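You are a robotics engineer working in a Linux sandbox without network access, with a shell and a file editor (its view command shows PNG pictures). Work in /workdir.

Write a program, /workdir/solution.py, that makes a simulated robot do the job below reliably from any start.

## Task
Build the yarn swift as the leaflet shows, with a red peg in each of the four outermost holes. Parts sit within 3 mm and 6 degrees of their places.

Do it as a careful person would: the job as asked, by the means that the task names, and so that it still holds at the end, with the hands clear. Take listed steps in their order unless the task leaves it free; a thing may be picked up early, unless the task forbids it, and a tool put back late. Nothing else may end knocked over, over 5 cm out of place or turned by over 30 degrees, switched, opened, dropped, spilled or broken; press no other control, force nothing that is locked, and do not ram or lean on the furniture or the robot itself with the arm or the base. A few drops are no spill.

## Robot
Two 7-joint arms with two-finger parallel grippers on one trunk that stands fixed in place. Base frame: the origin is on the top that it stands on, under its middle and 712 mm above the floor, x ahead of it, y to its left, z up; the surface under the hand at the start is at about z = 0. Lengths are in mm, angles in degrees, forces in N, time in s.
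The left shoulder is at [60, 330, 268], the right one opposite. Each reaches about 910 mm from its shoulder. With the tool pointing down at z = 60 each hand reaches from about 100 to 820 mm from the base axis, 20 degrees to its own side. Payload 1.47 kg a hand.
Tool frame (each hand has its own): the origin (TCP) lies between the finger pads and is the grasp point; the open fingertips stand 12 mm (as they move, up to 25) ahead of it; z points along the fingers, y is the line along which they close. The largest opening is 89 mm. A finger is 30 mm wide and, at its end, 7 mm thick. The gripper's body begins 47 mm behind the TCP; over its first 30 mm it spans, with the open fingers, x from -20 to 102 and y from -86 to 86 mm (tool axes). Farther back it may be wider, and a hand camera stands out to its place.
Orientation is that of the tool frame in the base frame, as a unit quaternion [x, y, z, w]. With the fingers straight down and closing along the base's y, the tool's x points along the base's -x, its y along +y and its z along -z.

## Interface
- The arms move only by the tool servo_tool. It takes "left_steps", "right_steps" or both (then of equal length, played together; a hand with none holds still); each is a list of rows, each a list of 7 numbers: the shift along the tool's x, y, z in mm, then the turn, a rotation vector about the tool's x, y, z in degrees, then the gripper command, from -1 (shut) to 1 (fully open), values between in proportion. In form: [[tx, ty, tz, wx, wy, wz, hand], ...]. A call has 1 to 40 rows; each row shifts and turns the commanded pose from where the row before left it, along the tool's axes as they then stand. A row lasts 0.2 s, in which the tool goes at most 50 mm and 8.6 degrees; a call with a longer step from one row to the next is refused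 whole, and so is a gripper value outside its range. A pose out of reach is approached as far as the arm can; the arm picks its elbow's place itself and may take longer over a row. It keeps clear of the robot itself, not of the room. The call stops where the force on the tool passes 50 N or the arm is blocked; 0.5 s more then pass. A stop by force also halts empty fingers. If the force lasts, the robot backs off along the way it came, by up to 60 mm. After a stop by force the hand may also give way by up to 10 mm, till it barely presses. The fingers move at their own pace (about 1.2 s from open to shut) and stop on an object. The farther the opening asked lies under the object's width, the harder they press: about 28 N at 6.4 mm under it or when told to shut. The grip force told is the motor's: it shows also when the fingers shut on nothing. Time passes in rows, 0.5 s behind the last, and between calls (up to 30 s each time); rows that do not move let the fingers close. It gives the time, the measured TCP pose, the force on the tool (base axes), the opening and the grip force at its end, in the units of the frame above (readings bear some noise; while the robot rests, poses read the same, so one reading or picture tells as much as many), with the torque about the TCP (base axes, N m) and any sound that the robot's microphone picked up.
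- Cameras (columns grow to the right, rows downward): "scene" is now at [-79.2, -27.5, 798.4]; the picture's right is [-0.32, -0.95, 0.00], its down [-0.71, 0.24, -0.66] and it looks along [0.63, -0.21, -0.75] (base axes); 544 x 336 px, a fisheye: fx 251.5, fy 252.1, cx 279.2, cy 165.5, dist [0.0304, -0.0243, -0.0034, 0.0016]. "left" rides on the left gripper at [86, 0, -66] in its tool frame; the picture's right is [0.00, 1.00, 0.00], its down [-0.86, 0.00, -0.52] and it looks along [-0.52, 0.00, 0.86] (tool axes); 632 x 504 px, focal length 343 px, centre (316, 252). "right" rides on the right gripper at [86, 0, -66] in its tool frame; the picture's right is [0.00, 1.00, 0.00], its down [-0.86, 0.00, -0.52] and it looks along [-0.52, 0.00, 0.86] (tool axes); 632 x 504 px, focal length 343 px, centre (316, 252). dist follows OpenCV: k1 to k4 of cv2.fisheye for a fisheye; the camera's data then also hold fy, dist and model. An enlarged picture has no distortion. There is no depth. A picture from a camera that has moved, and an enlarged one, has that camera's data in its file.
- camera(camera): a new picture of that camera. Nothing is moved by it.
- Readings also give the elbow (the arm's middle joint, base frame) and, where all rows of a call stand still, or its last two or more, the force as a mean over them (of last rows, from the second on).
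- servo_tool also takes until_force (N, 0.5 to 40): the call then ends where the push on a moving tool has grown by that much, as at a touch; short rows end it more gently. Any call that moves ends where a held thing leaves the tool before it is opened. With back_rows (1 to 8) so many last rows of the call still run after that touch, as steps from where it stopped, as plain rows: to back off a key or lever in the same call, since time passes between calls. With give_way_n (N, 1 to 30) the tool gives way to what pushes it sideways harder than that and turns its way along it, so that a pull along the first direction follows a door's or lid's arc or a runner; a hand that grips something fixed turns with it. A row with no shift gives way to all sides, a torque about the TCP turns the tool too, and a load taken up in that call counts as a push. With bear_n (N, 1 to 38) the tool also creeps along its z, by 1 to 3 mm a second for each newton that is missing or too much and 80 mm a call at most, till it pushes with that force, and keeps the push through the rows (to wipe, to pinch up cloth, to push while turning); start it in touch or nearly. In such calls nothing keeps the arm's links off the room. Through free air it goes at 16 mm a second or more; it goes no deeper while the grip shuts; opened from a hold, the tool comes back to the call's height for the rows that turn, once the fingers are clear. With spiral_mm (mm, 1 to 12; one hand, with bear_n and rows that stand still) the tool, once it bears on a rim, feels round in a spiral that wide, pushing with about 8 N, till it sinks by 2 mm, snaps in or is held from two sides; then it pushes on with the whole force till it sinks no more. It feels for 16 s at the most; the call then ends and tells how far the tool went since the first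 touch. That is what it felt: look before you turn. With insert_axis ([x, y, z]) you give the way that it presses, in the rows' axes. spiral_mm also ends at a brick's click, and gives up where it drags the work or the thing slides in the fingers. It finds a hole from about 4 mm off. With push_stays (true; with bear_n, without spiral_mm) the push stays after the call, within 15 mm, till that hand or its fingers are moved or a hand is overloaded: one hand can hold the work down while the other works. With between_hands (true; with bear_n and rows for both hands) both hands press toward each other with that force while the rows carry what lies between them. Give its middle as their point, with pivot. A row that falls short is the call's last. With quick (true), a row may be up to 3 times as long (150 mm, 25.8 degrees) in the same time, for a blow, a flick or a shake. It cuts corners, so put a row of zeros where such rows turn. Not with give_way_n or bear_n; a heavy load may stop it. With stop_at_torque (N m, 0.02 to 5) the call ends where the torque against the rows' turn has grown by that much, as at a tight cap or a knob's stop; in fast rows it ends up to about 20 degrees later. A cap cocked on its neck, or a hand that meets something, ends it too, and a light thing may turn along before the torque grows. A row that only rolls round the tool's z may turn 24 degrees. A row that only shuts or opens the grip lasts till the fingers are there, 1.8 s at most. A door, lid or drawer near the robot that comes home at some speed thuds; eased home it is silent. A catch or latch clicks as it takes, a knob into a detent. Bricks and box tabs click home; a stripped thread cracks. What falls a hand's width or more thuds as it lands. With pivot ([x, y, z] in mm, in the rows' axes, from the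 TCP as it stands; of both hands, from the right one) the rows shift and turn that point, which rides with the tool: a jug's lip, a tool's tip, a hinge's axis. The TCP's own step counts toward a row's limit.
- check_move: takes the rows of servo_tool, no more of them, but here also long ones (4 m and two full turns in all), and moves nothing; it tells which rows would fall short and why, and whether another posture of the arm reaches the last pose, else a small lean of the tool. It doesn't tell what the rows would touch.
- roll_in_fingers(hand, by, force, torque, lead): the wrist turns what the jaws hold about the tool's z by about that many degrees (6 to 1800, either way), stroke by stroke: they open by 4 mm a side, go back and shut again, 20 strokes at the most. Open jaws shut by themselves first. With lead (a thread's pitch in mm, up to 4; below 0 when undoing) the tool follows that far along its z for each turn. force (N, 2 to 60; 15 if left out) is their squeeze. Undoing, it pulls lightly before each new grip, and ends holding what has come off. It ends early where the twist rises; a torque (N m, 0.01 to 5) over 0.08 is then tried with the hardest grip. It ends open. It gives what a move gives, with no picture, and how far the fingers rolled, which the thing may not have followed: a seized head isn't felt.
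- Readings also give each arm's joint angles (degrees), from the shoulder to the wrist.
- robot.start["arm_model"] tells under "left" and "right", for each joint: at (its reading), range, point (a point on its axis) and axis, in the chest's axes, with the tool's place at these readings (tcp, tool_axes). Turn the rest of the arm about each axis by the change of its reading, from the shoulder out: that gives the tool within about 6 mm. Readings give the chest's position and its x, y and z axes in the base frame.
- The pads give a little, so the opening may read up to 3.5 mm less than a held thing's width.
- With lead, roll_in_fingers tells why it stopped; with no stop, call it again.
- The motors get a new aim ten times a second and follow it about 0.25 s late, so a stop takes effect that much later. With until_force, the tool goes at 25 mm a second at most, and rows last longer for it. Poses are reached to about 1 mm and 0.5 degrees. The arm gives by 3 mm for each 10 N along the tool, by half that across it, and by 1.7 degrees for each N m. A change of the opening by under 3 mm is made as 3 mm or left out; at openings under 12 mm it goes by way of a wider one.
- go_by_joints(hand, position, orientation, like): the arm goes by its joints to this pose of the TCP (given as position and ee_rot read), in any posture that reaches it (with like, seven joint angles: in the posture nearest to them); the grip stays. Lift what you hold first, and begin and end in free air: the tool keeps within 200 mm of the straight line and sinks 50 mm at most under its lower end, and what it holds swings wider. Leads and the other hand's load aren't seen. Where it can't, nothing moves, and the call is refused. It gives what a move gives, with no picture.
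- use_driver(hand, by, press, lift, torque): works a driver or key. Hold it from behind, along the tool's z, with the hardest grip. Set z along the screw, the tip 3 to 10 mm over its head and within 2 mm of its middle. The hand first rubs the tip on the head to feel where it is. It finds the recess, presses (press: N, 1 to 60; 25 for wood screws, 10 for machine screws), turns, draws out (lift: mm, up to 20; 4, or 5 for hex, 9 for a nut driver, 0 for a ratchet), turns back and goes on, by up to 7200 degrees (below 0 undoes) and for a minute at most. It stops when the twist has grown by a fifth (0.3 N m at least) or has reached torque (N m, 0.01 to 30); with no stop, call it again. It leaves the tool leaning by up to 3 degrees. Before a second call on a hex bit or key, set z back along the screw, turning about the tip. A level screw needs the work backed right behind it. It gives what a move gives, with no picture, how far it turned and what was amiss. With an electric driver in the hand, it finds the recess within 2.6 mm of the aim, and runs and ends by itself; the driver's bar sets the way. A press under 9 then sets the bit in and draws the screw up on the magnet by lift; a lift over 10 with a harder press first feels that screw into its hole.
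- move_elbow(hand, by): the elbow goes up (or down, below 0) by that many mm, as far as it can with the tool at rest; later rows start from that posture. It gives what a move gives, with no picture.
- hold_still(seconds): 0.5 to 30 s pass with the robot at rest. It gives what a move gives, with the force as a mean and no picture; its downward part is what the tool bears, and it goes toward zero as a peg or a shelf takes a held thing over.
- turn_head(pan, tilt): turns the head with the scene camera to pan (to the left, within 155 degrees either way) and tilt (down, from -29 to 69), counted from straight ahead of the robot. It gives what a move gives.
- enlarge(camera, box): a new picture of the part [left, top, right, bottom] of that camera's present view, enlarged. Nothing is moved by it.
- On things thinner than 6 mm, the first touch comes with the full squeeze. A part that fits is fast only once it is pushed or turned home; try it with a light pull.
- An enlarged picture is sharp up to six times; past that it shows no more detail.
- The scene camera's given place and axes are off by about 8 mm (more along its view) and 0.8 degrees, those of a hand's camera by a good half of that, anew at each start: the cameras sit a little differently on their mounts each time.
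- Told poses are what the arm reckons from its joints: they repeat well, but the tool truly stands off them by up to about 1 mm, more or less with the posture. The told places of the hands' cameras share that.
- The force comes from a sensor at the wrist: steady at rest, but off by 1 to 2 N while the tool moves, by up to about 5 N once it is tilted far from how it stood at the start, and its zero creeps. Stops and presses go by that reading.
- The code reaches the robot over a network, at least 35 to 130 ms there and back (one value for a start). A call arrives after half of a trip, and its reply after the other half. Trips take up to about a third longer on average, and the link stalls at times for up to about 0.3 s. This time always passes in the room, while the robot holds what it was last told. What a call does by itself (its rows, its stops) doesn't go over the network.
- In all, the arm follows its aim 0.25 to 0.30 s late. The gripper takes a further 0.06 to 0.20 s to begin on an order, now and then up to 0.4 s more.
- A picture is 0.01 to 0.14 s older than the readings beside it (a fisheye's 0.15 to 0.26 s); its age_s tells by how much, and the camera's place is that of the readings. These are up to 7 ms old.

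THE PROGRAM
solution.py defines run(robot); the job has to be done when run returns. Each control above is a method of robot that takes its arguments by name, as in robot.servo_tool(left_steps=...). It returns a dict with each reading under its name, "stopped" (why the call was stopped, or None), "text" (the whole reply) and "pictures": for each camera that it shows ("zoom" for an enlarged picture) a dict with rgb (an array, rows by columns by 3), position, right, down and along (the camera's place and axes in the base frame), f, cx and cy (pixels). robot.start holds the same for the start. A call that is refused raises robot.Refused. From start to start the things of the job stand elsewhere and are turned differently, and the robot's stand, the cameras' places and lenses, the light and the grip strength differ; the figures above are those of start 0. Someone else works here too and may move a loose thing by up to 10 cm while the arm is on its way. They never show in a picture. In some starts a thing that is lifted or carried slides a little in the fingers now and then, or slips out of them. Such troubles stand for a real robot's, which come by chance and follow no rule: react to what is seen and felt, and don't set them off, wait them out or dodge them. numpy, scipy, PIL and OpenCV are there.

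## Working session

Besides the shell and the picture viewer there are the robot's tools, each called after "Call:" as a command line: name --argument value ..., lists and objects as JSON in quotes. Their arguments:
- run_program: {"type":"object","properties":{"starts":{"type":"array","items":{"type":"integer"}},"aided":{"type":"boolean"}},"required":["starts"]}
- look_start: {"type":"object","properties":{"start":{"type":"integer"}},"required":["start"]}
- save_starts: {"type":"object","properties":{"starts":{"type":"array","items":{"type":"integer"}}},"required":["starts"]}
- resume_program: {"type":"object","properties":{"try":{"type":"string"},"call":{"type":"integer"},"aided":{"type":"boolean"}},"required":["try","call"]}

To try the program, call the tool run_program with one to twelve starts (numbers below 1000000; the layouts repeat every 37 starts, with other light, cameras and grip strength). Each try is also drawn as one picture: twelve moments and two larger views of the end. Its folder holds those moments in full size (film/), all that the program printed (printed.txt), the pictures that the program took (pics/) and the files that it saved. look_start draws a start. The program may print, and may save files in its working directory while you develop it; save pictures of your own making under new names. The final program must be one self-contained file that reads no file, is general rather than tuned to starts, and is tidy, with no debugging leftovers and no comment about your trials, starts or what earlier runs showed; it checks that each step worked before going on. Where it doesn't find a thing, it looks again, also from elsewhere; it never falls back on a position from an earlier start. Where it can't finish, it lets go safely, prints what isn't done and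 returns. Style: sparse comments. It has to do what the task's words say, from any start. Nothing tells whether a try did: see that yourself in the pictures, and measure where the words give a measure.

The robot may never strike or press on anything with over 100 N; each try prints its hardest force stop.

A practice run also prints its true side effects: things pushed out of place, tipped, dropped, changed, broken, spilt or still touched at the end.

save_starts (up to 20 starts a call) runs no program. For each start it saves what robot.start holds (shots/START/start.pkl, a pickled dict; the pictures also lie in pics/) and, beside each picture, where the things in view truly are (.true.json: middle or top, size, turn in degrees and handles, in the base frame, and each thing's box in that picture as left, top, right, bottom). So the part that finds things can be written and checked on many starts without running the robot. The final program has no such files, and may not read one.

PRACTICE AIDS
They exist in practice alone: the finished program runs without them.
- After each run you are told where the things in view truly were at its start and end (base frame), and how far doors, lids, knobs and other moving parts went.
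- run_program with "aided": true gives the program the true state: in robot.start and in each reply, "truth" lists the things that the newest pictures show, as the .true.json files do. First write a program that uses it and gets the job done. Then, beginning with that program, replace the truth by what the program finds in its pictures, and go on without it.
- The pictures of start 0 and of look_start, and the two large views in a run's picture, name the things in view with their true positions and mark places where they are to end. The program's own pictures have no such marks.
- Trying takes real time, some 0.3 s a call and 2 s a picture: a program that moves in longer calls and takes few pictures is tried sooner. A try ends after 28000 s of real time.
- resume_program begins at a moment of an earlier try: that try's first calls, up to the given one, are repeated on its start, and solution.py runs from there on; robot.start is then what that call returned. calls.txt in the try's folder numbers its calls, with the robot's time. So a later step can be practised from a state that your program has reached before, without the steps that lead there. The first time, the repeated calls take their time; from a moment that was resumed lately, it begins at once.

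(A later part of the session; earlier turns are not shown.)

```bash
cd /workdir && ls && wc -l src/*.py && ls runs 2>/dev/null | tail -30
```

```text
build.py
dev
ev.sh
lg.sh
mont.py
pics
runs
shots
solution.py
src
src_bak1
src_bak2
start0
tab.py
  126 src/a_geometry.py
  165 src/b_shapes.py
  174 src/c_vision.py
  173 src/d_search.py
  184 src/e_arm.py
  394 src/f_bench.py
  405 src/g_handle.py
  146 src/h_job.py
   14 src/z_run.py
 1781 total
021_start1
021_start10
021_start14
021_start2
021_start22
021_start26
022_start1
022_start10
022_start14
022_start2
022_start22
022_start26
022_start28
022_start5
026_start10
026_start3
026_start4
026_start7
026_start8
026_start9
030_start10
030_start11
030_start15
030_start16
030_start17
030_start3
030_start4
030_start7
030_start8
030_start9
```

```bash
cd /workdir && cat src/a_geometry.py src/b_shapes.py
```

```text
"""Builds the yarn swift: cross foot, spindle, collar, plain arm, teal arm, four pegs.

Poses are 4x4 matrices in the base frame; lengths are in mm, angles in degrees.
"""
import itertools
from collections import namedtuple
from contextlib import suppress
from functools import cache, cached_property

import cv2
import numpy as np
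from scipy.spatial.transform import Rotation


# ---------------------------------------------------------------- geometry

def frame(axes, origin):
    T = np.eye(4)
    T[:3, :3], T[:3, 3] = axes, origin
    return T


def shift(x=0.0, y=0.0, z=0.0):
    return frame(np.eye(3), (x, y, z))


def turn(x=0.0, y=0.0, z=0.0):
    return twist((0, 0, 0, x, y, z))


def twist(v):
    return frame(cv2.Rodrigues(np.radians(np.array(v[3:6], float)))[0], v[:3])


def untwist(T):
    return np.r_[T[:3, 3], Rotation.from_matrix(T[:3, :3]).as_rotvec(degrees=True)]


def inv(T):
    return frame(T[:3, :3].T, -T[:3, :3].T @ T[:3, 3])


def apply(T, points):
    return np.asarray(points) @ np.swapaxes(T[..., :3, :3], -1, -2) + (
        T[:3, 3] if T.ndim == 2 else T[..., None, :3, 3])


def norm(v):
    return np.sqrt(np.einsum("...i,...i->...", v, v))


def unit(v):
    return v / np.maximum(norm(v), 1e-9)[..., None]


def wrap(angle, period=360.0):
    return (angle + period / 2) % period - period / 2


def heading(v):
    return np.degrees(np.arctan2(v[1], v[0]))


def angle(a, b):
    return np.degrees(np.arccos(np.clip(np.dot(a, b), -1, 1)))


def spread(low, high, pitch):
    n = max(1, int(round(abs(high - low) / pitch)))
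    return low + (high - low) * (np.arange(n) + 0.5) / n


UP = np.array([0.0, 0.0, 1.0])


class Solid:
    """A box, or a cylinder along its z."""

    def __init__(self, pose, half, is_round=False):
        self.pose, self.half, self.is_round = pose, np.array(half, float), is_round

    def moved(self, T):
        return Solid(T @ self.pose, self.half, self.is_round)

    def distance(self, points):
        q = np.abs(apply(inv(self.pose), points))
        if self.is_round:
            q = np.stack([norm(q[..., :2]), q[..., 2]], -1) - self.half[1:]
        else:
            q = q - self.half
        return norm(np.maximum(q, 0)) + np.minimum(q.max(-1), 0)

    def hides(self, points, eye, grow=0.0):
        to_local = inv(self.pose)
        e = apply(to_local, eye)
        d = apply(to_local, points) - e + 1e-7
        half = self.half + grow
        a, b = (-half - e) / d, (half - e) / d
        near, far = np.minimum(a, b), np.maximum(a, b)
        if self.is_round:
            dd = norm(d[..., :2]) ** 2
            mid = -(d[..., :2] @ e[:2]) / dd
            root = mid ** 2 - (e[:2] @ e[:2] - half[0] ** 2) / dd
            root = np.sign(root) * np.sqrt(np.abs(root))
            near[..., :2], far[..., :2] = (mid - root)[..., None], (mid + root)[..., None]
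        return np.maximum(near.max(-1), 0) < np.minimum(far.min(-1), 1)


def box(x, y, z):
    low, high = np.array([x, y, z], float).T
    return Solid(shift(*(low + high) / 2), np.abs(high - low) / 2)


def post(x, y, radius, z):
    return Solid(shift(x, y, (z[0] + z[1]) / 2), (radius, radius, abs(z[1] - z[0]) / 2), True)


def surface(solid, pitch):
    """Points all over a solid, its edges included."""
    axes = [np.linspace(-h, h, int(np.ceil(2 * h / pitch)) + 1) for h in solid.half]
    grid = np.stack(np.meshgrid(*axes), -1).reshape(-1, 3)
    grid = grid[(np.abs(grid) > solid.half - 1e-6).any(1)]
    if solid.is_round:
        grid[:, :2] = unit(grid[:, :2]) * np.abs(grid[:, :2]).max(1)[:, None]
    return apply(solid.pose, grid)


# ---------------------------------------------------------------- the kit

X, Y, Z = np.eye(3)


def line_edge(a, b, first, second, pitch=4.0):
    """Samples of an edge: point, tangent and the normals of its two faces."""
    a, b = np.array(a, float), np.array(b, float)
    length = norm(b - a)
    return [(a + (b - a) * s / length, unit(b - a), first, second)
            for s in spread(1, length - 1, pitch)]


def ring_edge(centre, radius, normal, count=20):
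    return [(centre + radius * (np.cos(a) * X + np.sin(a) * Y), np.cos(a) * Y - np.sin(a) * X,
             normal, normal) for a in np.arange(count) * 2 * np.pi / count]


def facing(edges, eye):
    sight = unit(eye - edges[:, 0])
    return np.einsum("nki,ni->nk", edges[:, 2:], sight)


class Shape:
    is_round, bright, axis = False, False, X

    @cached_property
    def body(self):
        return np.vstack([surface(solid, 10) for solid in self.solids])


class Bar(Shape):
    """A bar along x with a half lap in its middle, open to +z (lap=1) or -z (lap=-1)."""

    def __init__(self, colour, size, lap, bore, peg_holes=()):
        self.colour, self.half, self.lap = colour, np.array(size) / 2, lap
        l, w, h = self.half
        gap, bevel = w + 0.4, 2.0
        top = lap * Z
        self.solids = [box((-l, -gap), (-w, w), (-h, h)), box((gap, l), (-w, w), (-h, h)),
                       box((-gap - 1, gap + 1), (-w, w), (0, -lap * h))]
        edges = []
        for s in (-1, 1):
            edges += line_edge((-l, s * w, -lap * h), (l, s * w, -lap * h), s * Y, -top)
            edges += line_edge((-gap, s * w, 0), (gap, s * w, 0), s * Y, top)
            edges += line_edge((s * gap, -w, 0), (s * gap, w, 0), top, top)
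            x = s * (gap + bevel)
            edges += line_edge((x, -w, lap * h), (x, w, lap * h), top, top)
            for t in (-1, 1):
                edges += line_edge((x, t * w, lap * h), (s * l, t * w, lap * h), t * Y, top)
                edges += line_edge((s * l, -w, t * h), (s * l, w, t * h), s * X, t * Z, 2)
                edges += line_edge((s * l, t * w, -h), (s * l, t * w, h), s * X, t * Y, 2)
                edges += line_edge((s * gap, t * w, 0), (s * gap, t * w, lap * (h - bevel)),
                                   -s * X, t * Y, 2)
        self.probes = np.array([e for e in edges if abs(e[0][0]) > gap + bevel][::4])
        self.core = np.outer(np.linspace(-0.85, 0.85, 6) * l, X)
        self.rests = [(np.eye(4), h)] * 3 + [(turn(x=90), w)]
        holes = [(0 * Z, bore / 2, top), (-h * top, bore / 2, -top)]
        holes += [(s * x * X + t * h * Z, 5.3, t * Z)
                  for x in peg_holes for s in (-1, 1) for t in (-1, 1)]
        for hole in holes:
            edges += ring_edge(*hole)
        self.edges = np.array(edges)
        self.holes = np.array([(centre, normal) for centre, _, normal in holes])

    def outline(self, eye):
        edges = self.edges[facing(self.edges, eye).max(1) > 0.05]
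        hidden = np.any([s.hides(edges[:, 0], eye, -0.6) for s in self.solids], 0)
        return edges[~hidden, 0], edges[~hidden, 1]


class Turned(Shape):
    """A turned part along z, given by its profile of (radius, z) from the bottom up."""

    is_round, axis = True, Z

    def __init__(self, colour, profile, solids, bore=0.0):
        self.colour, self.profile, self.solids = colour, np.array(profile, float), solids
        r, z = self.profile.T
        self.half = np.array([r.max(), r.max(), z.max()])
        closed = np.vstack([(0, z[0]), self.profile, (0, z[-1])])
        along = unit(np.diff(closed, axis=0))
        normals = along[:, ::-1] * (1, -1)
        rims = []
        for (radius, height), below, above in zip(self.profile, normals, normals[1:]):
            for point, tangent, _, _ in ring_edge(height * Z, radius, Z, int(12 + 2 * radius)):
                out = unit(point * (1, 1, 0))
                rims.append((point, tangent, below[0] * out + below[1] * Z,
                             above[0] * out + above[1] * Z))
        holes = [(z[0] * Z, -Z), (z[-1] * Z, Z)] if bore else []
        for centre, normal in holes:
            rims += ring_edge(centre, bore / 2, normal)
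        self.holes = np.array(holes).reshape(-1, 2, 3)
        self.edges = np.array(rims)
        self.flanks = np.array([(*(a + (b - a) * s / norm(b - a)), *normal)
                                for a, b, normal in zip(self.profile, self.profile[1:], normals[1:])
                                for s in spread(0, norm(b - a), 2.0) if normal[0] > 0.1])
        facets = [apply(turn(z=a), [(radius, 0, height), Z, (0.966, 0.259, 0), (0.966, -0.259, 0)])
                  for radius, height, _, _ in self.flanks[1::4] for a in range(0, 360, 30)]
        ends = self.edges[np.abs(self.edges[:, 0, 2]) > 0.85 * z.max()]
        self.probes = np.vstack([facets, ends[::2]])
        self.core = (np.array([e[0] for e in ring_edge(0 * Z, 14, Z, 6)]) if bore
                     else np.outer(np.linspace(-0.85, 0.85, 6) * z.max(), Z))
        self.rests = [(np.eye(4), z.max()), (turn(y=90), r.max())]

    def outline(self, eye):
        faces = facing(self.edges, eye)
        sharp = np.einsum("ni,ni->n", self.edges[:, 2], self.edges[:, 3])
        crease = (sharp < 0.6) | (sharp > 0.9999)
        rims = self.edges[(faces.max(1) > 0) & ((faces.min(1) < 0) | crease)]
        r, z, nr, nz = self.flanks.T
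        cosine = (r - nz * (eye[2] - z) / nr) / max(norm(eye[:2]), 1e-6)
        seen = np.abs(cosine) < 1
        points, tangents = [rims[:, 0]], [rims[:, 1]]
        for side in (-1, 1):
            a = np.arctan2(eye[1], eye[0]) + side * np.arccos(np.clip(cosine, -1, 1))
            points.append(np.stack([r * np.cos(a), r * np.sin(a), z], 1)[seen])
            tangents.append(np.stack([-nz * np.cos(a), -nz * np.sin(a), nr], 1)[seen])
        points, tangents = np.vstack(points), np.vstack(tangents)
        ray = points[:, None] + unit(eye - points)[:, None] * np.arange(1.5, 100, 2)[:, None]
        limit = np.interp(ray[..., 2], self.profile[:, 1], self.profile[:, 0], -1, -1)
        free = (norm(ray[..., :2]) > limit - 0.2).all(1)
        return points[free], tangents[free]


class Lines(Shape):
    """Fixed edges, or painted lines if bright."""

    def __init__(self, edges, bright=False):
        self.edges, self.bright = np.array(edges), bright

    def outline(self, eye):
        edges = self.edges[facing(self.edges, eye).max(1) > 0.05]
        return edges[:, 0], edges[:, 1]


def rectangle(x, y, half_x, half_y, z, pitch):
    corners = [(x + a * half_x, y + b * half_y, z) for a, b in ((1, 1), (1, -1), (-1, -1), (-1, 1))]
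    return [e for i in range(4) for e in line_edge(corners[i - 1], corners[i], Z, Z, pitch)]


PEG_HOLES = (105, 135, 165)
BOTTOM_FOOT = Bar("brown", (220, 40, 24), 1, 13.3)
CROSS_FOOT = Bar("brown", (220, 40, 24), -1, 13.3)
PLAIN_ARM = Bar("beech", (360, 32, 18), 1, 13.4, PEG_HOLES)
TEAL_ARM = Bar("teal", (360, 32, 18), -1, 13.4, PEG_HOLES)
COLLAR = Turned("cream", [(19, -11), (20, -10), (20, 10), (19, 11)],
                [post(0, 0, 20, (-11, 11))], bore=13)
SPINDLE = Turned("steel", [(4.1, -44), (6, -41), (6, 34.3), (3.8, 44)], [post(0, 0, 6, (-44, 44))])
PEG = Turned("red", [(3.5, -46), (4.95, -43.5), (4.95, -31), (10, -31), (10, -26.5), (7.5, -17),
                     (7.5, 26), (11, 34.5), (10.7, 41), (4.2, 46)],
             [post(0, 0, 5, (-46, -31)), post(0, 0, 10, (-31, -22)), post(0, 0, 7.5, (-22, 30)),
              post(0, 0, 11, (30, 46))])

MAT_TOP = 6.0
MAT_EDGE = Lines(rectangle(0, 0, 140, 380, MAT_TOP, 6))
MAT_GRID = Lines([((x + d, y, MAT_TOP), X, Z, Z) for x in range(-120, 120, 20)
                  for y in range(-360, 361, 20) for d in (7, 13)] +
                 [((x, y + d, MAT_TOP), Y, Z, Z) for x in range(-120, 121, 20)
                  for y in range(-360, 360, 20) for d in (7, 13)], bright=True)
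JIG = shift(20, 0, 18) @ turn(z=90)
SPINDLE_STAND = shift(-10, 300, 50)
PEG_STANDS = [shift(x, y, 53) for y in (-230, -315) for x in (-10, 80)]
```

```bash
cd /workdir && cat src/c_vision.py
```

```text
# ---------------------------------------------------------------- measuring in pictures

RANDOM = np.random.default_rng(0)
CAMERA_MOUNT = shift(86.4, 0, -66) @ turn(y=-31.15) @ turn(z=90)


def finger_reach(opening):
    """How far the fingertips stand ahead of the TCP."""
    return np.sqrt(55.0 ** 2 - (opening / 2 - 9) ** 2) - 30


def finger_solids(opening):
    tip, y = finger_reach(opening), opening / 2
    solids = []
    for s in (-1, 1):
        solids += [box((-15, 15), (s * y, s * (y + 6.5)), (tip - 42, tip)),
                   box((-9, 9), (s * (y + 5), s * (y + 14)), (tip - 40, tip - 7)),
                   box((-14, 14), (s * (y + 1), s * (y + 19)), (-47, tip - 37))]
    return solids


def log_tones(rgb):
    """Per pixel log(R/G), log(B/G) and log(G)."""
    r, g, b = cv2.split(np.log(rgb + 8))
    return cv2.merge([r - g, b - g, g])


class View:
    """A hand camera's picture. All views share the array that holds the camera's mount error."""

    def __init__(self, picture, mount_error, tcp, opening):
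        self.rgb = np.asarray(picture["rgb"], np.uint8)
        self.mount_error, self.opening = mount_error, opening
        axes = np.column_stack([picture[k] for k in ("right", "down", "along")])
        self.tool = frame(Rotation.from_matrix(axes @ CAMERA_MOUNT[:3, :3].T).as_matrix(), tcp)
        self.f = picture["f"]
        self.centre = np.array([picture["cx"], picture["cy"]]) - 0.5
        self.size = np.array(self.rgb.shape[1::-1])

    @property
    def pose(self):
        return self.tool @ CAMERA_MOUNT @ twist(self.mount_error)

    @cached_property
    def smooth(self):
        return cv2.GaussianBlur(self.rgb.astype(np.float32), (0, 0), 0.7)

    @cached_property
    def tones(self):
        return log_tones(self.smooth)

    def project(self, points):
        q = apply(inv(self.pose), points)
        return q[..., :2] / np.maximum(q[..., 2:], 1.0) * self.f + self.centre

    def inside(self, pixels, border=3):
        return ((pixels > border) & (pixels < self.size - 1 - border)).all(-1)

    def sees(self, points, others=()):
        seen = self.inside(self.project(points))
        eye, tool = self.pose[:3, 3], self.tool
        for solid in finger_solids(self.opening):
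            seen[seen] = ~solid.moved(tool).hides(points[seen], eye, 1.0)
        for solid in others:
            seen[seen] = ~solid.hides(points[seen], eye, -0.5)
        return seen

    def outline(self, shape, pose, others=()):
        """A shape's visible edge points, their pixels, their normals, and which run lengthwise."""
        points, tangents = shape.outline(apply(inv(pose), self.pose[:3, 3]))
        seen = self.sees(apply(pose, points), others)
        points, tangents = points[seen], tangents[seen]
        pixels = self.project(apply(pose, points))
        along = unit(self.project(apply(pose, points + 0.1 * tangents)) - pixels)
        return points, pixels, along[:, ::-1] * (1, -1), np.abs(tangents @ shape.axis) > 0.99

    def scale(self, points):
        """Pixels per mm."""
        return self.f / norm(points - self.pose[:3, 3])

    def edges_across(self, pixels, normals, reach, bright=False):
        """The best edges within reach along each normal: their offsets and merits from 0 to 1."""
        if not len(pixels):
            return np.zeros((2, 0, 4))
        limit = min(np.ceil(reach.max()), 90) + 2.5
        steps = np.arange(-limit, limit + 0.1, 0.5)
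        sideways = normals[:, ::-1] * (1, -1)
        lanes = np.array([
            cv2.remap(self.smooth, np.float32((pixels + side * sideways)[:, None]
                                              + steps[:, None] * normals[:, None]),
                      None, cv2.INTER_CUBIC, borderMode=cv2.BORDER_REPLICATE)
            for side in (-1.5, 0, 1.5)])
        profile = lanes.mean(0)
        if bright:
            grey = profile.sum(2)
            strength = grey[:, 4:-4] - np.maximum(grey[:, :-8], grey[:, 8:]) * 0.6 \
                - np.minimum(grey[:, :-8], grey[:, 8:]) * 0.4
        else:
            strength = norm(profile[:, 5:-3] - profile[:, 3:-5])
        steps = steps[5:-5]
        a, b, c = strength[:, :-2], strength[:, 1:-1], strength[:, 2:]
        askew = norm(lanes[0] - lanes[2])[:, 5:-5]
        merit = b ** 2 / (b ** 2 + (0.7 * askew) ** 2 + 4 * np.abs(b) + 25)
        merit *= (b >= a) & (b > c) & (b > 2) & (np.abs(steps) <= reach[:, None])
        best = np.arange(len(pixels))[:, None], np.argsort(-merit, 1)[:, :4]
        a, b, c = a[best], b[best], c[best]
        fine = 0.25 * (a - c) / np.minimum(a - 2 * b + c, -1e-6)
        return steps[best[1]] + np.clip(fine, -0.5, 0.5), merit[best]


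def adjust(layout, sigma, reaches):
    """The parameters x that bring most model edges onto edges in the pictures.

    layout(x) lists (view, shape, pose, solids that may hide it); sigma is the spread expected
    of each parameter, 0 for a fixed one; each round looks for edges within its reach in mm.
    """
    free = np.flatnonzero(sigma)
    x, sigma = np.zeros(len(sigma)), np.array(sigma, float)[free]
    for reach in reaches:
        samples, edges = [], []
        for view, shape, pose, others in layout(x):
            points, pixels, normals, _ = view.outline(shape, pose, others)
            scale = view.scale(apply(pose, points))
            samples.append((points, normals))
            edges.append((*view.edges_across(pixels, normals, reach * scale + 2, shape.bright),
                          scale))
        offsets, merits, scale = map(np.concatenate, zip(*edges))

        def across(at):
            return np.concatenate([(view.project(apply(pose, points)) * normals).sum(1) for
                                   (view, _, pose, _), (points, normals) in zip(layout(at), samples)])

        J = (np.stack([across(x + 0.01 * np.eye(len(x))[i]) for i in free]) - across(x)).T / 0.01
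        steps = RANDOM.normal(0, sigma * reach / reaches[0], (60 if reach > 1.5 else 1, len(free)))
        steps[0] = 0
        for blur in np.geomspace(reach / 3, max(0.1, reach / 20), 7):
            width = 0.5 + blur * scale
            misses = (offsets - (steps @ J.T)[..., None]) / width[:, None]
            pull = merits * np.exp(-0.5 * np.minimum(misses ** 2, 30))
            targets = offsets[np.arange(len(J)), pull.argmax(-1)]
            weights = 0.3 * pull.max(-1) / width ** 2
            normal = (J.T * weights[:, None]) @ J + np.diag(sigma ** -2)
            wanted = (weights * targets) @ J - x[free] / sigma ** 2
            steps = np.linalg.solve(normal, wanted[..., None])[..., 0]
        x[free] += steps[np.argmax(pull.max(-1).sum(1) - 0.5 * norm((x[free] + steps) / sigma) ** 2)]
    layout(x)
    return x


def support(sights):
    """From 0 to 1: how far the pictures bear out the edges, both lengthwise and across."""
    hits, counts = np.zeros(2), np.zeros(2)
    for view, shape, pose, others in sights:
        points, pixels, normals, lengthwise = view.outline(shape, pose, others)
        slack = 1.1 + 0.25 * view.scale(apply(pose, points))
        merits = view.edges_across(pixels, normals, slack, shape.bright)[1][:, 0]
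        hits += np.bincount(lengthwise, np.clip(merits * 4 - 0.7, 0, 1), 2)
        counts += np.bincount(lengthwise, minlength=2)
    overall = hits.sum() / (counts.sum() + 10)
    return float(np.min((hits + 15 * overall) / (counts + 15)))


def fit(items, views, pivot, sigma, reaches=(6, 3, 1, 1)):
    """Moves items (shape, pose, solids that may hide it) as one. Returns support and motion."""
    def motion(x):
        return pivot @ twist(x) @ inv(pivot)

    def layout(x):
        return [(view, shape, motion(x) @ pose, others)
                for view in views for shape, pose, others in items]

    x = adjust(layout, sigma, reaches)
    return support(layout(x)), motion(x)
```

```bash
cd /workdir && cat src/d_search.py
```

```text
# ---------------------------------------------------------------- finding things

# log(R/G) and log(B/G) relative to the mat's: their middle, their spread, their slant.
COLOURS = {"mat": ((0.0, 0.0), (0.11, 0.07), 0.0),
           "teal": ((-0.07, 0.18), (0.28, 0.09), 0.0),
           "red": ((1.05, 0.12), (0.26, 0.25), 0.0),
           "brown": ((0.62, -0.02), (0.11, 0.19), 0.7),
           "beech": ((0.55, -0.19), (0.13, 0.16), 0.2),
           "cream": ((0.35, 0.04), (0.10, 0.12), 0.0),
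           "steel": ((0.30, 0.10), (0.18, 0.15), 0.0)}


class Evidence:
    """Where a view shows one colour, and up to what height each pixel is hidden."""

    def __init__(self, view, colour, tint, others=(), ignored=()):
        self.view = view
        middle, width, slant = COLOURS[colour]
        a, b, light = cv2.split(view.tones - np.float32(tint + (*middle, 0)))
        burnt = view.smooth > 248
        a, b = a * ~(burnt[..., 0] & (a < 0)), b * ~(burnt[..., 1] & (b > 0))
        distance = ((a + slant * b) / width[0]) ** 2 + (b / width[1]) ** 2
        if colour not in ("cream", "steel", "beech"):
            distance[burnt[..., 0] & (view.smooth[..., 1] > 200)] = 9
        darkest = -0.3 if colour in ("cream", "steel") else -1.2
        self.like = np.clip((light - darkest) * 4 + 1, 0, 1) / (1 + distance ** 3)
        self.cover = np.full(a.shape, -np.inf, np.float32)
        fingers = [s.moved(view.tool) for s in finger_solids(view.opening)]
        layers = [(s.pose[2, 3], s) for s in others] + [(1e4, s) for s in (*ignored, *fingers)]
        to_camera = inv(view.pose)
        for height, solid in sorted(layers, key=lambda layer: layer[0]):
            points = surface(solid, max(solid.half.min(), solid.half.max() / 6))
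            points = points[apply(to_camera, points)[:, 2] > 10]
            if len(points):
                hull = cv2.convexHull(view.project(points).astype(np.int32))
                cv2.fillConvexPoly(self.cover, hull, float(height))

    @cached_property
    def near_edge(self):
        change = cv2.morphologyEx(self.view.tones, cv2.MORPH_GRADIENT, np.ones((4, 4)))
        strong = (contrast(change) > 0.7).astype(np.uint8)
        reach = 22 * self.view.f / self.view.pose[2, 3]
        return cv2.blur(self.like, (5, 5)) * (cv2.distanceTransform(1 - strong, cv2.DIST_L2, 3) < reach)

    def pixels(self, points):
        """The indices of the points' pixels, and which of the points can be seen."""
        pixels = self.view.project(points)
        seen = self.view.inside(pixels, 0)
        u, v = np.moveaxis((pixels * seen[..., None] + 0.5).astype(int), -1, 0)
        return (v, u), seen & (self.cover[v, u] < points[..., 2])


def contrast(change):
    size = norm(change * np.float32([10, 10, 5])) ** 2
    return size / (1 + size)


def match(shape, poses, evidence, gap=2.0):
    """From 0 to 1 for each pose: how well the pictures show the shape's outline and holes."""
    axes, origins = poses[:, :3, :3], poses[:, :3, 3]
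    sums = np.zeros((4, len(poses)))

    def placed(i, points):
        return np.einsum("nij,nj->ni", axes[i], points)

    def faces(eyes, points, normals):
        return eyes @ normals.T - (points * normals).sum(1)

    points, tangents, first, second = np.moveaxis(shape.probes, 1, 0)
    for e in evidence:
        tones = e.view.tones
        eyes = np.einsum("nji,nj->ni", axes, e.view.pose[:3, 3] - origins)
        i, k = np.nonzero(faces(eyes, points, first) * faces(eyes, points, second) < 0)
        out = unit(np.cross(tangents[k], eyes[i] - points[k]))
        out = placed(i, out * gap * np.sign((out * (first + second)[k]).sum(1))[:, None])
        at = placed(i, points[k]) + origins[i]
        (inner, seen), (outer, seen_too) = e.pixels(at - out), e.pixels(at + out)
        seen &= seen_too
        step = np.maximum(contrast(tones[inner] - tones[outer]) * (1 - 0.25 * e.like[outer]), 0)
        sums[0] += np.bincount(i, seen * e.like[inner] * step, len(poses))
        sums[1] += np.bincount(i, seen, len(poses))
        i, k = np.nonzero(faces(eyes, *np.moveaxis(shape.holes, 1, 0)) > 0.5 * norm(eyes)[:, None])
        at = placed(i, shape.holes[k, 0]) + origins[i]
        hole, seen = e.pixels(at)
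        rim = np.min([tones[e.pixels(at + 10 * side * axes[i, :, a])[0]][:, 2]
                      for side in (-1, 1) for a in (0, 1)], 0)
        dark = np.clip((rim - tones[hole][:, 2]) * 3, 0, 1)
        sums[2] += np.bincount(i, seen * dark, len(poses))
        sums[3] += np.bincount(i, seen, len(poses))
    holes = (sums[2] + 0.3) / (sums[3] + 0.5) if len(shape.holes) else 1.0
    return sums[0] / (sums[1] + 0.05 * len(points)) * (0.4 + 0.6 * holes)


def colour_share(points, evidence):
    total, count = 0, 0.3
    for e in evidence:
        pixels, seen = e.pixels(points)
        total, count = total + (e.near_edge[pixels] * seen).sum(-1), count + seen.sum(-1)
    return total / count


def guesses(shape, evidence, low, high, count=60000):
    """Poses between two corners of the table that have the shape's colour along their middle."""
    poses = []
    for rest, height in shape.rests:
        n = count // len(shape.rests)
        tries = int(np.prod(high - low) / 10 / len(shape.rests)) + n
        raised = RANDOM.uniform(0, 70, tries) * (RANDOM.random(tries) < 0.5)
        centres = np.c_[RANDOM.uniform(low, high, (tries, 2)), height + 4 + raised]
        likely = np.flatnonzero(colour_share(centres[:, None], evidence) > 0.45)
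        if len(likely):
            pick = RANDOM.choice(likely, min(n, 100 * len(likely)))
            slope = np.arcsin(np.minimum(raised[pick] / shape.half.max(), 0.8))
            angles = np.c_[RANDOM.uniform(0, 2 * np.pi, len(pick)),
                           slope * RANDOM.integers(-1, 2, len(pick))]
            batch = np.tile(np.eye(4), (len(pick), 1, 1))
            batch[:, :3, :3] = Rotation.from_euler("ZY", angles).as_matrix() @ rest[:3, :3]
            batch[:, :3, 3] = centres[pick]
            share = colour_share(apply(batch, shape.core), evidence)
            poses += list(batch[np.argsort(-np.minimum(share, 0.75), kind="stable")[:n // 10]])
    return np.array(poses).reshape(-1, 4, 4)


def polish(shape, pose, evidence, gaps, count=150):
    """Random search near a pose, ever finer. Returns the score and the pose."""
    for gap in gaps:
        sigma = np.repeat([gap, min(gap / shape.half.max(), 0.12)], 3) * (1, 1, 0.5, 0.5, 0.5, 1)
        steps = RANDOM.normal(0, 1, (count, 6)) * sigma * RANDOM.choice([0.4, 1, 2], (count, 1))
        steps[0] = 0
        poses = np.tile(pose, (count, 1, 1))
        poses[:, :3, :3] = Rotation.from_rotvec(steps[:, 3:]).as_matrix() @ pose[:3, :3]
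        poses[:, :3, 3] += steps[:, :3]
        poses[1::3, :3, 3] += np.outer(RANDOM.normal(0, gap / 25, len(poses[1::3])),
                                       pose[:3, :3] @ shape.core[0])
        sunk = -apply(poses, shape.probes[::3, 0])[..., 2].min(1)
        scores = match(shape, poses, evidence, gap) - 0.02 * np.maximum(sunk - 2, 0)
        pose = poses[scores.argmax()]
    return scores.max(), pose


def search(shape, evidence, low, high):
    """The likeliest poses of a shape between two corners of the table."""
    poses = guesses(shape, evidence, low, high)
    if not len(poses):
        return []
    scores = match(shape, poses, evidence, min(6.0, 0.7 * shape.half.min()))
    marks, found = apply(poses, shape.core), []
    while len(found) < 12 and scores.max() > 0.05:
        best = scores.argmax()
        found.append((0.0, poses[best]))
        same_way_up = np.abs(poses[:, 2, 2] - poses[best, 2, 2]) < 0.5
        scores[same_way_up & (norm(marks - marks[best]).max(1) < 20)] = 0
    for gaps, keep in (((5, 4, 3), 12), ((4, 3, 3, 2), 6), ((3, 2, 2, 2), 4)):
        found = sorted((polish(shape, pose, evidence, gaps) for _, pose in found[:keep]),
                       key=lambda result: -result[0])
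    return [pose for score, pose in found if score > 0.2]


def search_by_top(shape, evidence, low, high):
    """Upright poses of a mirror-bright pin, of which only the top has a colour of its own."""
    x, y = np.meshgrid(*(np.arange(a, b, 2.5) for a, b in zip(low, high)))
    ring = np.array([edge[0] for edge in ring_edge(0 * Z, 9, Z, 8)])
    found = []
    for ground in (0, MAT_TOP, MAT_TOP + 18, MAT_TOP + 24):
        tops = np.c_[x.ravel(), y.ravel(), np.full(x.size, ground + 2 * shape.half[2])]
        tops = tops[colour_share(tops[:, None], evidence) > 0.6]
        if len(tops):
            around = colour_share(tops[:, None] + ring, evidence)
            best = np.argmax(colour_share(tops[:, None], evidence) - around)
            found.append(shift(*tops[best] - shape.half[2] * Z))
    return found
```

```bash
cd /workdir && cat src/e_arm.py
```

```text
# ---------------------------------------------------------------- moving

class Trouble(Exception):
    """A step went wrong in a way that another attempt may mend."""


HAND_BODY = [box((-22, 38), (-52, 52), (-75, -47)), box((-32, 32), (-52, 52), (-110, -80)),
             box((-59, -32), (-18, 18), (-126, -84)), box((69, 103), (-15, 15), (-84, -48)),
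             box((45, 75), (-7, 7), (-120, -84)),
             post(0, 0, 52, (-220, -120)), post(0, 0, 70, (-330, -230))]
BODY_POINTS = np.vstack([surface(s, s.half[0] / 2 if s.is_round else 13) for s in HAND_BODY])


@cache
def hand_points(opening):
    tip, y = finger_reach(opening), opening / 2
    links = [(x, s * (y + 17 + 31 * t), tip - 38 - 30 * t)
             for x in (-9, 9) for s in (-1, 1) for t in np.linspace(0, 1, 5)]
    return np.vstack([BODY_POINTS, links] + [surface(s, 10) for s in finger_solids(opening)])


def hand_solids(pose, opening):
    links = box((-9, 9), (-opening / 2 - 48, opening / 2 + 48), (-47, -25))
    return [solid.moved(pose) for solid in HAND_BODY + finger_solids(opening) + [links]]


def tool_pose(point, yaw, pitch=0.0):
    """Fingers down with the camera toward yaw; a positive pitch lowers the camera."""
    return shift(*point) @ turn(z=yaw) @ turn(x=180) @ turn(y=-pitch)


def lifted(pose, height):
    return shift(z=height) @ pose


def column(pose, height):
    return [lifted(pose, z) for z in np.linspace(0, height, int(abs(height) / 15) + 2)]


def backed(pick, distance):
    """The tool drawn back from a grip, as straight up as the open fingers allow."""
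    closing = pick[:3, 1]
    return shift(*unit(UP - closing * closing[2]) * distance) @ pick


def is_clear(poses, points, solids, margin):
    """Whether the points keep their margin (one, or one for each pose) from the solids."""
    if len(poses) * len(points) > 5000 and not is_clear(poses, points[::11], solids, margin):
        return False
    cloud = apply(np.array(poses), points)
    margin = np.broadcast_to(margin, len(poses))[:, None]
    low, high = cloud.min(1) - margin, cloud.max(1) + margin
    for solid in solids:
        centre, extent = solid.pose[:3, 3], np.abs(solid.pose[:3, :3]) @ solid.half
        near = ((low < centre + extent) & (high > centre - extent)).all(1)
        if near.any() and (solid.distance(cloud[near]) < margin[near]).any():
            return False
    return True


class Arm:
    def __init__(self, robot, name, readings):
        self.robot, self.name, self.readings = robot, name, readings
        shoulder = np.add(readings["chest position"], robot.start["arm_model"][name]["point"][0])
        self.base = shoulder * (1, 1, 0)
        self.mount_error = np.zeros(6)
        self.grip_command = 1.0

    @property
    def pose(self):
        axes = Rotation.from_quat(self.readings[f"{self.name}_ee_rot"]).as_matrix()
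        return frame(axes, self.readings[f"{self.name}_position"])

    @property
    def opening(self):
        return self.readings[f"{self.name}_opening"]

    def to_polar(self, pose):
        """Azimuth, radius, height, spin and two leans, all reckoned round the arm's base."""
        offset = pose[:3, 3] - self.base
        axes = turn(z=-heading(offset)) @ pose
        lean = unit(np.array([axes[1, 2], -axes[0, 2], 0])) * angle(-UP, axes[:3, 2])
        spin = heading((turn(*-lean) @ axes)[:, 0])
        return np.array([heading(offset), norm(offset[:2]), offset[2], spin, *lean[:2]])

    def from_polar(self, q):
        azimuth, radius, height, spin, *lean = np.moveaxis(np.array(q, float), -1, 0)

        def turns(*vector):
            return Rotation.from_rotvec(np.stack(np.broadcast_arrays(*vector), -1), degrees=True)

        poses = np.zeros(radius.shape + (4, 4)) + shift(*self.base)
        poses[..., :3, :3] = (turns(0, 0, azimuth) * turns(*lean, 0) * turns(0, 0, spin)
                              * turns(180, 0, 0)).as_matrix()
        poses[..., :3, 3] += turns(0, 0, azimuth).apply(np.stack([radius, 0 * radius, height], -1))
        return poses

    def strain(self, pose):
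        """A cost for holding the tool so; infinite where the arm surely cannot."""
        q = self.to_polar(pose)
        wrist = norm((apply(pose, (0, 0, -270)) - self.base)[:2])
        if not 170 < wrist < 700 or q[1] < 85 or abs(q[0]) > 130 or abs(q[3]) > 155:
            return np.inf
        cramped = max(0, np.interp(q[2], (40, 130), (200, 170)) - wrist)
        return (q[3] / 100) ** 4 + max(0, 205 - wrist, wrist - 650) / 12 + cramped / 2

    def sweep(self, start, end, bulge=0.0, lag=0.0):
        """Poses round the base, swinging outward by bulge and spinning early or late by lag."""
        a, b = self.to_polar(start), self.to_polar(end)
        d = b - a
        length = norm(np.r_[np.radians(d[0]) * max(a[1], b[1]), d[1:3]]) + 2 * abs(bulge)
        turning = abs(d[0] + d[3]) + abs(lag) * 2 + norm(d[4:])
        swing = np.array([0, bulge, 0, lag, 0, 0])
        t = np.linspace(0, 1, 2 * int(max(length / 40, turning / 7)) + 3)[:, None]
        return list(self.from_polar(a + d * t + swing * np.sin(np.pi * t)))

    def row(self, step):
        return [float(v) for v in step] + [self.grip_command]

    def can_follow(self, *paths):
        poses = [self.pose]
        for path in paths:
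            poses += path[:-2:len(path) // 16 + 1] + path[-2:]
        rows = [self.row(untwist(inv(a) @ b)) for a, b in zip(poses, poses[1:])]
        try:
            reply = self.robot.check_move(**{f"{self.name}_steps": rows})
        except self.robot.Refused:
            return False
        return "fall short" not in reply["text"]

    def play(self, rows, **options):
        """Returns why the rows were stopped, or None."""
        for i in range(0, len(rows), 40):
            reply = self.robot.servo_tool(**{f"{self.name}_steps": rows[i:i + 40]}, **options)
            self.readings.update(reply)
            if reply["stopped"]:
                return reply["stopped"]
        return None

    def move(self, poses, stride=45.0, touch=None):
        """Follows the poses. With touch (N) it may end early, and tells whether it did."""
        rows, last = [], self.pose
        for pose in poses:
            step = untwist(inv(last) @ pose)
            n = int(max(norm(step[:3]) / stride, norm(step[3:]) / 8.4)) + 1
            rows += [self.row(np.r_[apply(turn(*-step[3:] * i / n), step[:3]), step[3:]] / n)
                     for i in range(n)]
            last = pose
        rest = [self.row(np.zeros(6))] * 2
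        stopped = self.play(rows + rest, **({"until_force": touch} if touch else {}))
        if stopped and (not touch or "left the tool" in stopped):
            raise Trouble(stopped)
        if not stopped and norm(self.pose[:3, 3] - last[:3, 3]) > 10:
            raise Trouble("the arm fell short")
        return bool(stopped)

    def set_fingers(self, opening):
        self.grip_command = float(np.clip(opening / 44.5 - 1, -1, 1))
        if self.play([self.row(np.zeros(6))]):
            self.play([self.row(np.zeros(6))])

    def shut(self, width):
        self.set_fingers(0)
        if not width - 5 < self.opening < width + 5:
            raise Trouble("the fingers didn't shut on what they were to take")

    def raise_elbow(self):
        self.readings.update(self.robot.move_elbow(hand=self.name, by=100))

    def view(self, picture):
        return View(picture, self.mount_error, self.pose[:3, 3], self.opening)

    def look(self):
        self.readings.update(self.robot.camera(camera=self.name))
        return self.view(self.readings["pictures"][self.name])

    def zoom(self, view, point, radius):
        """An enlarged view of what lies within the radius of a point."""
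        half = np.clip(view.f * radius / norm(point - view.pose[:3, 3]), 45, 240)
        centre = np.clip(view.project(point), half, view.size - half)
        corners = [int(v) for v in (*(centre - half), *(centre + half))]
        return self.view(self.robot.enlarge(camera=self.name, box=corners)["pictures"]["zoom"])
```

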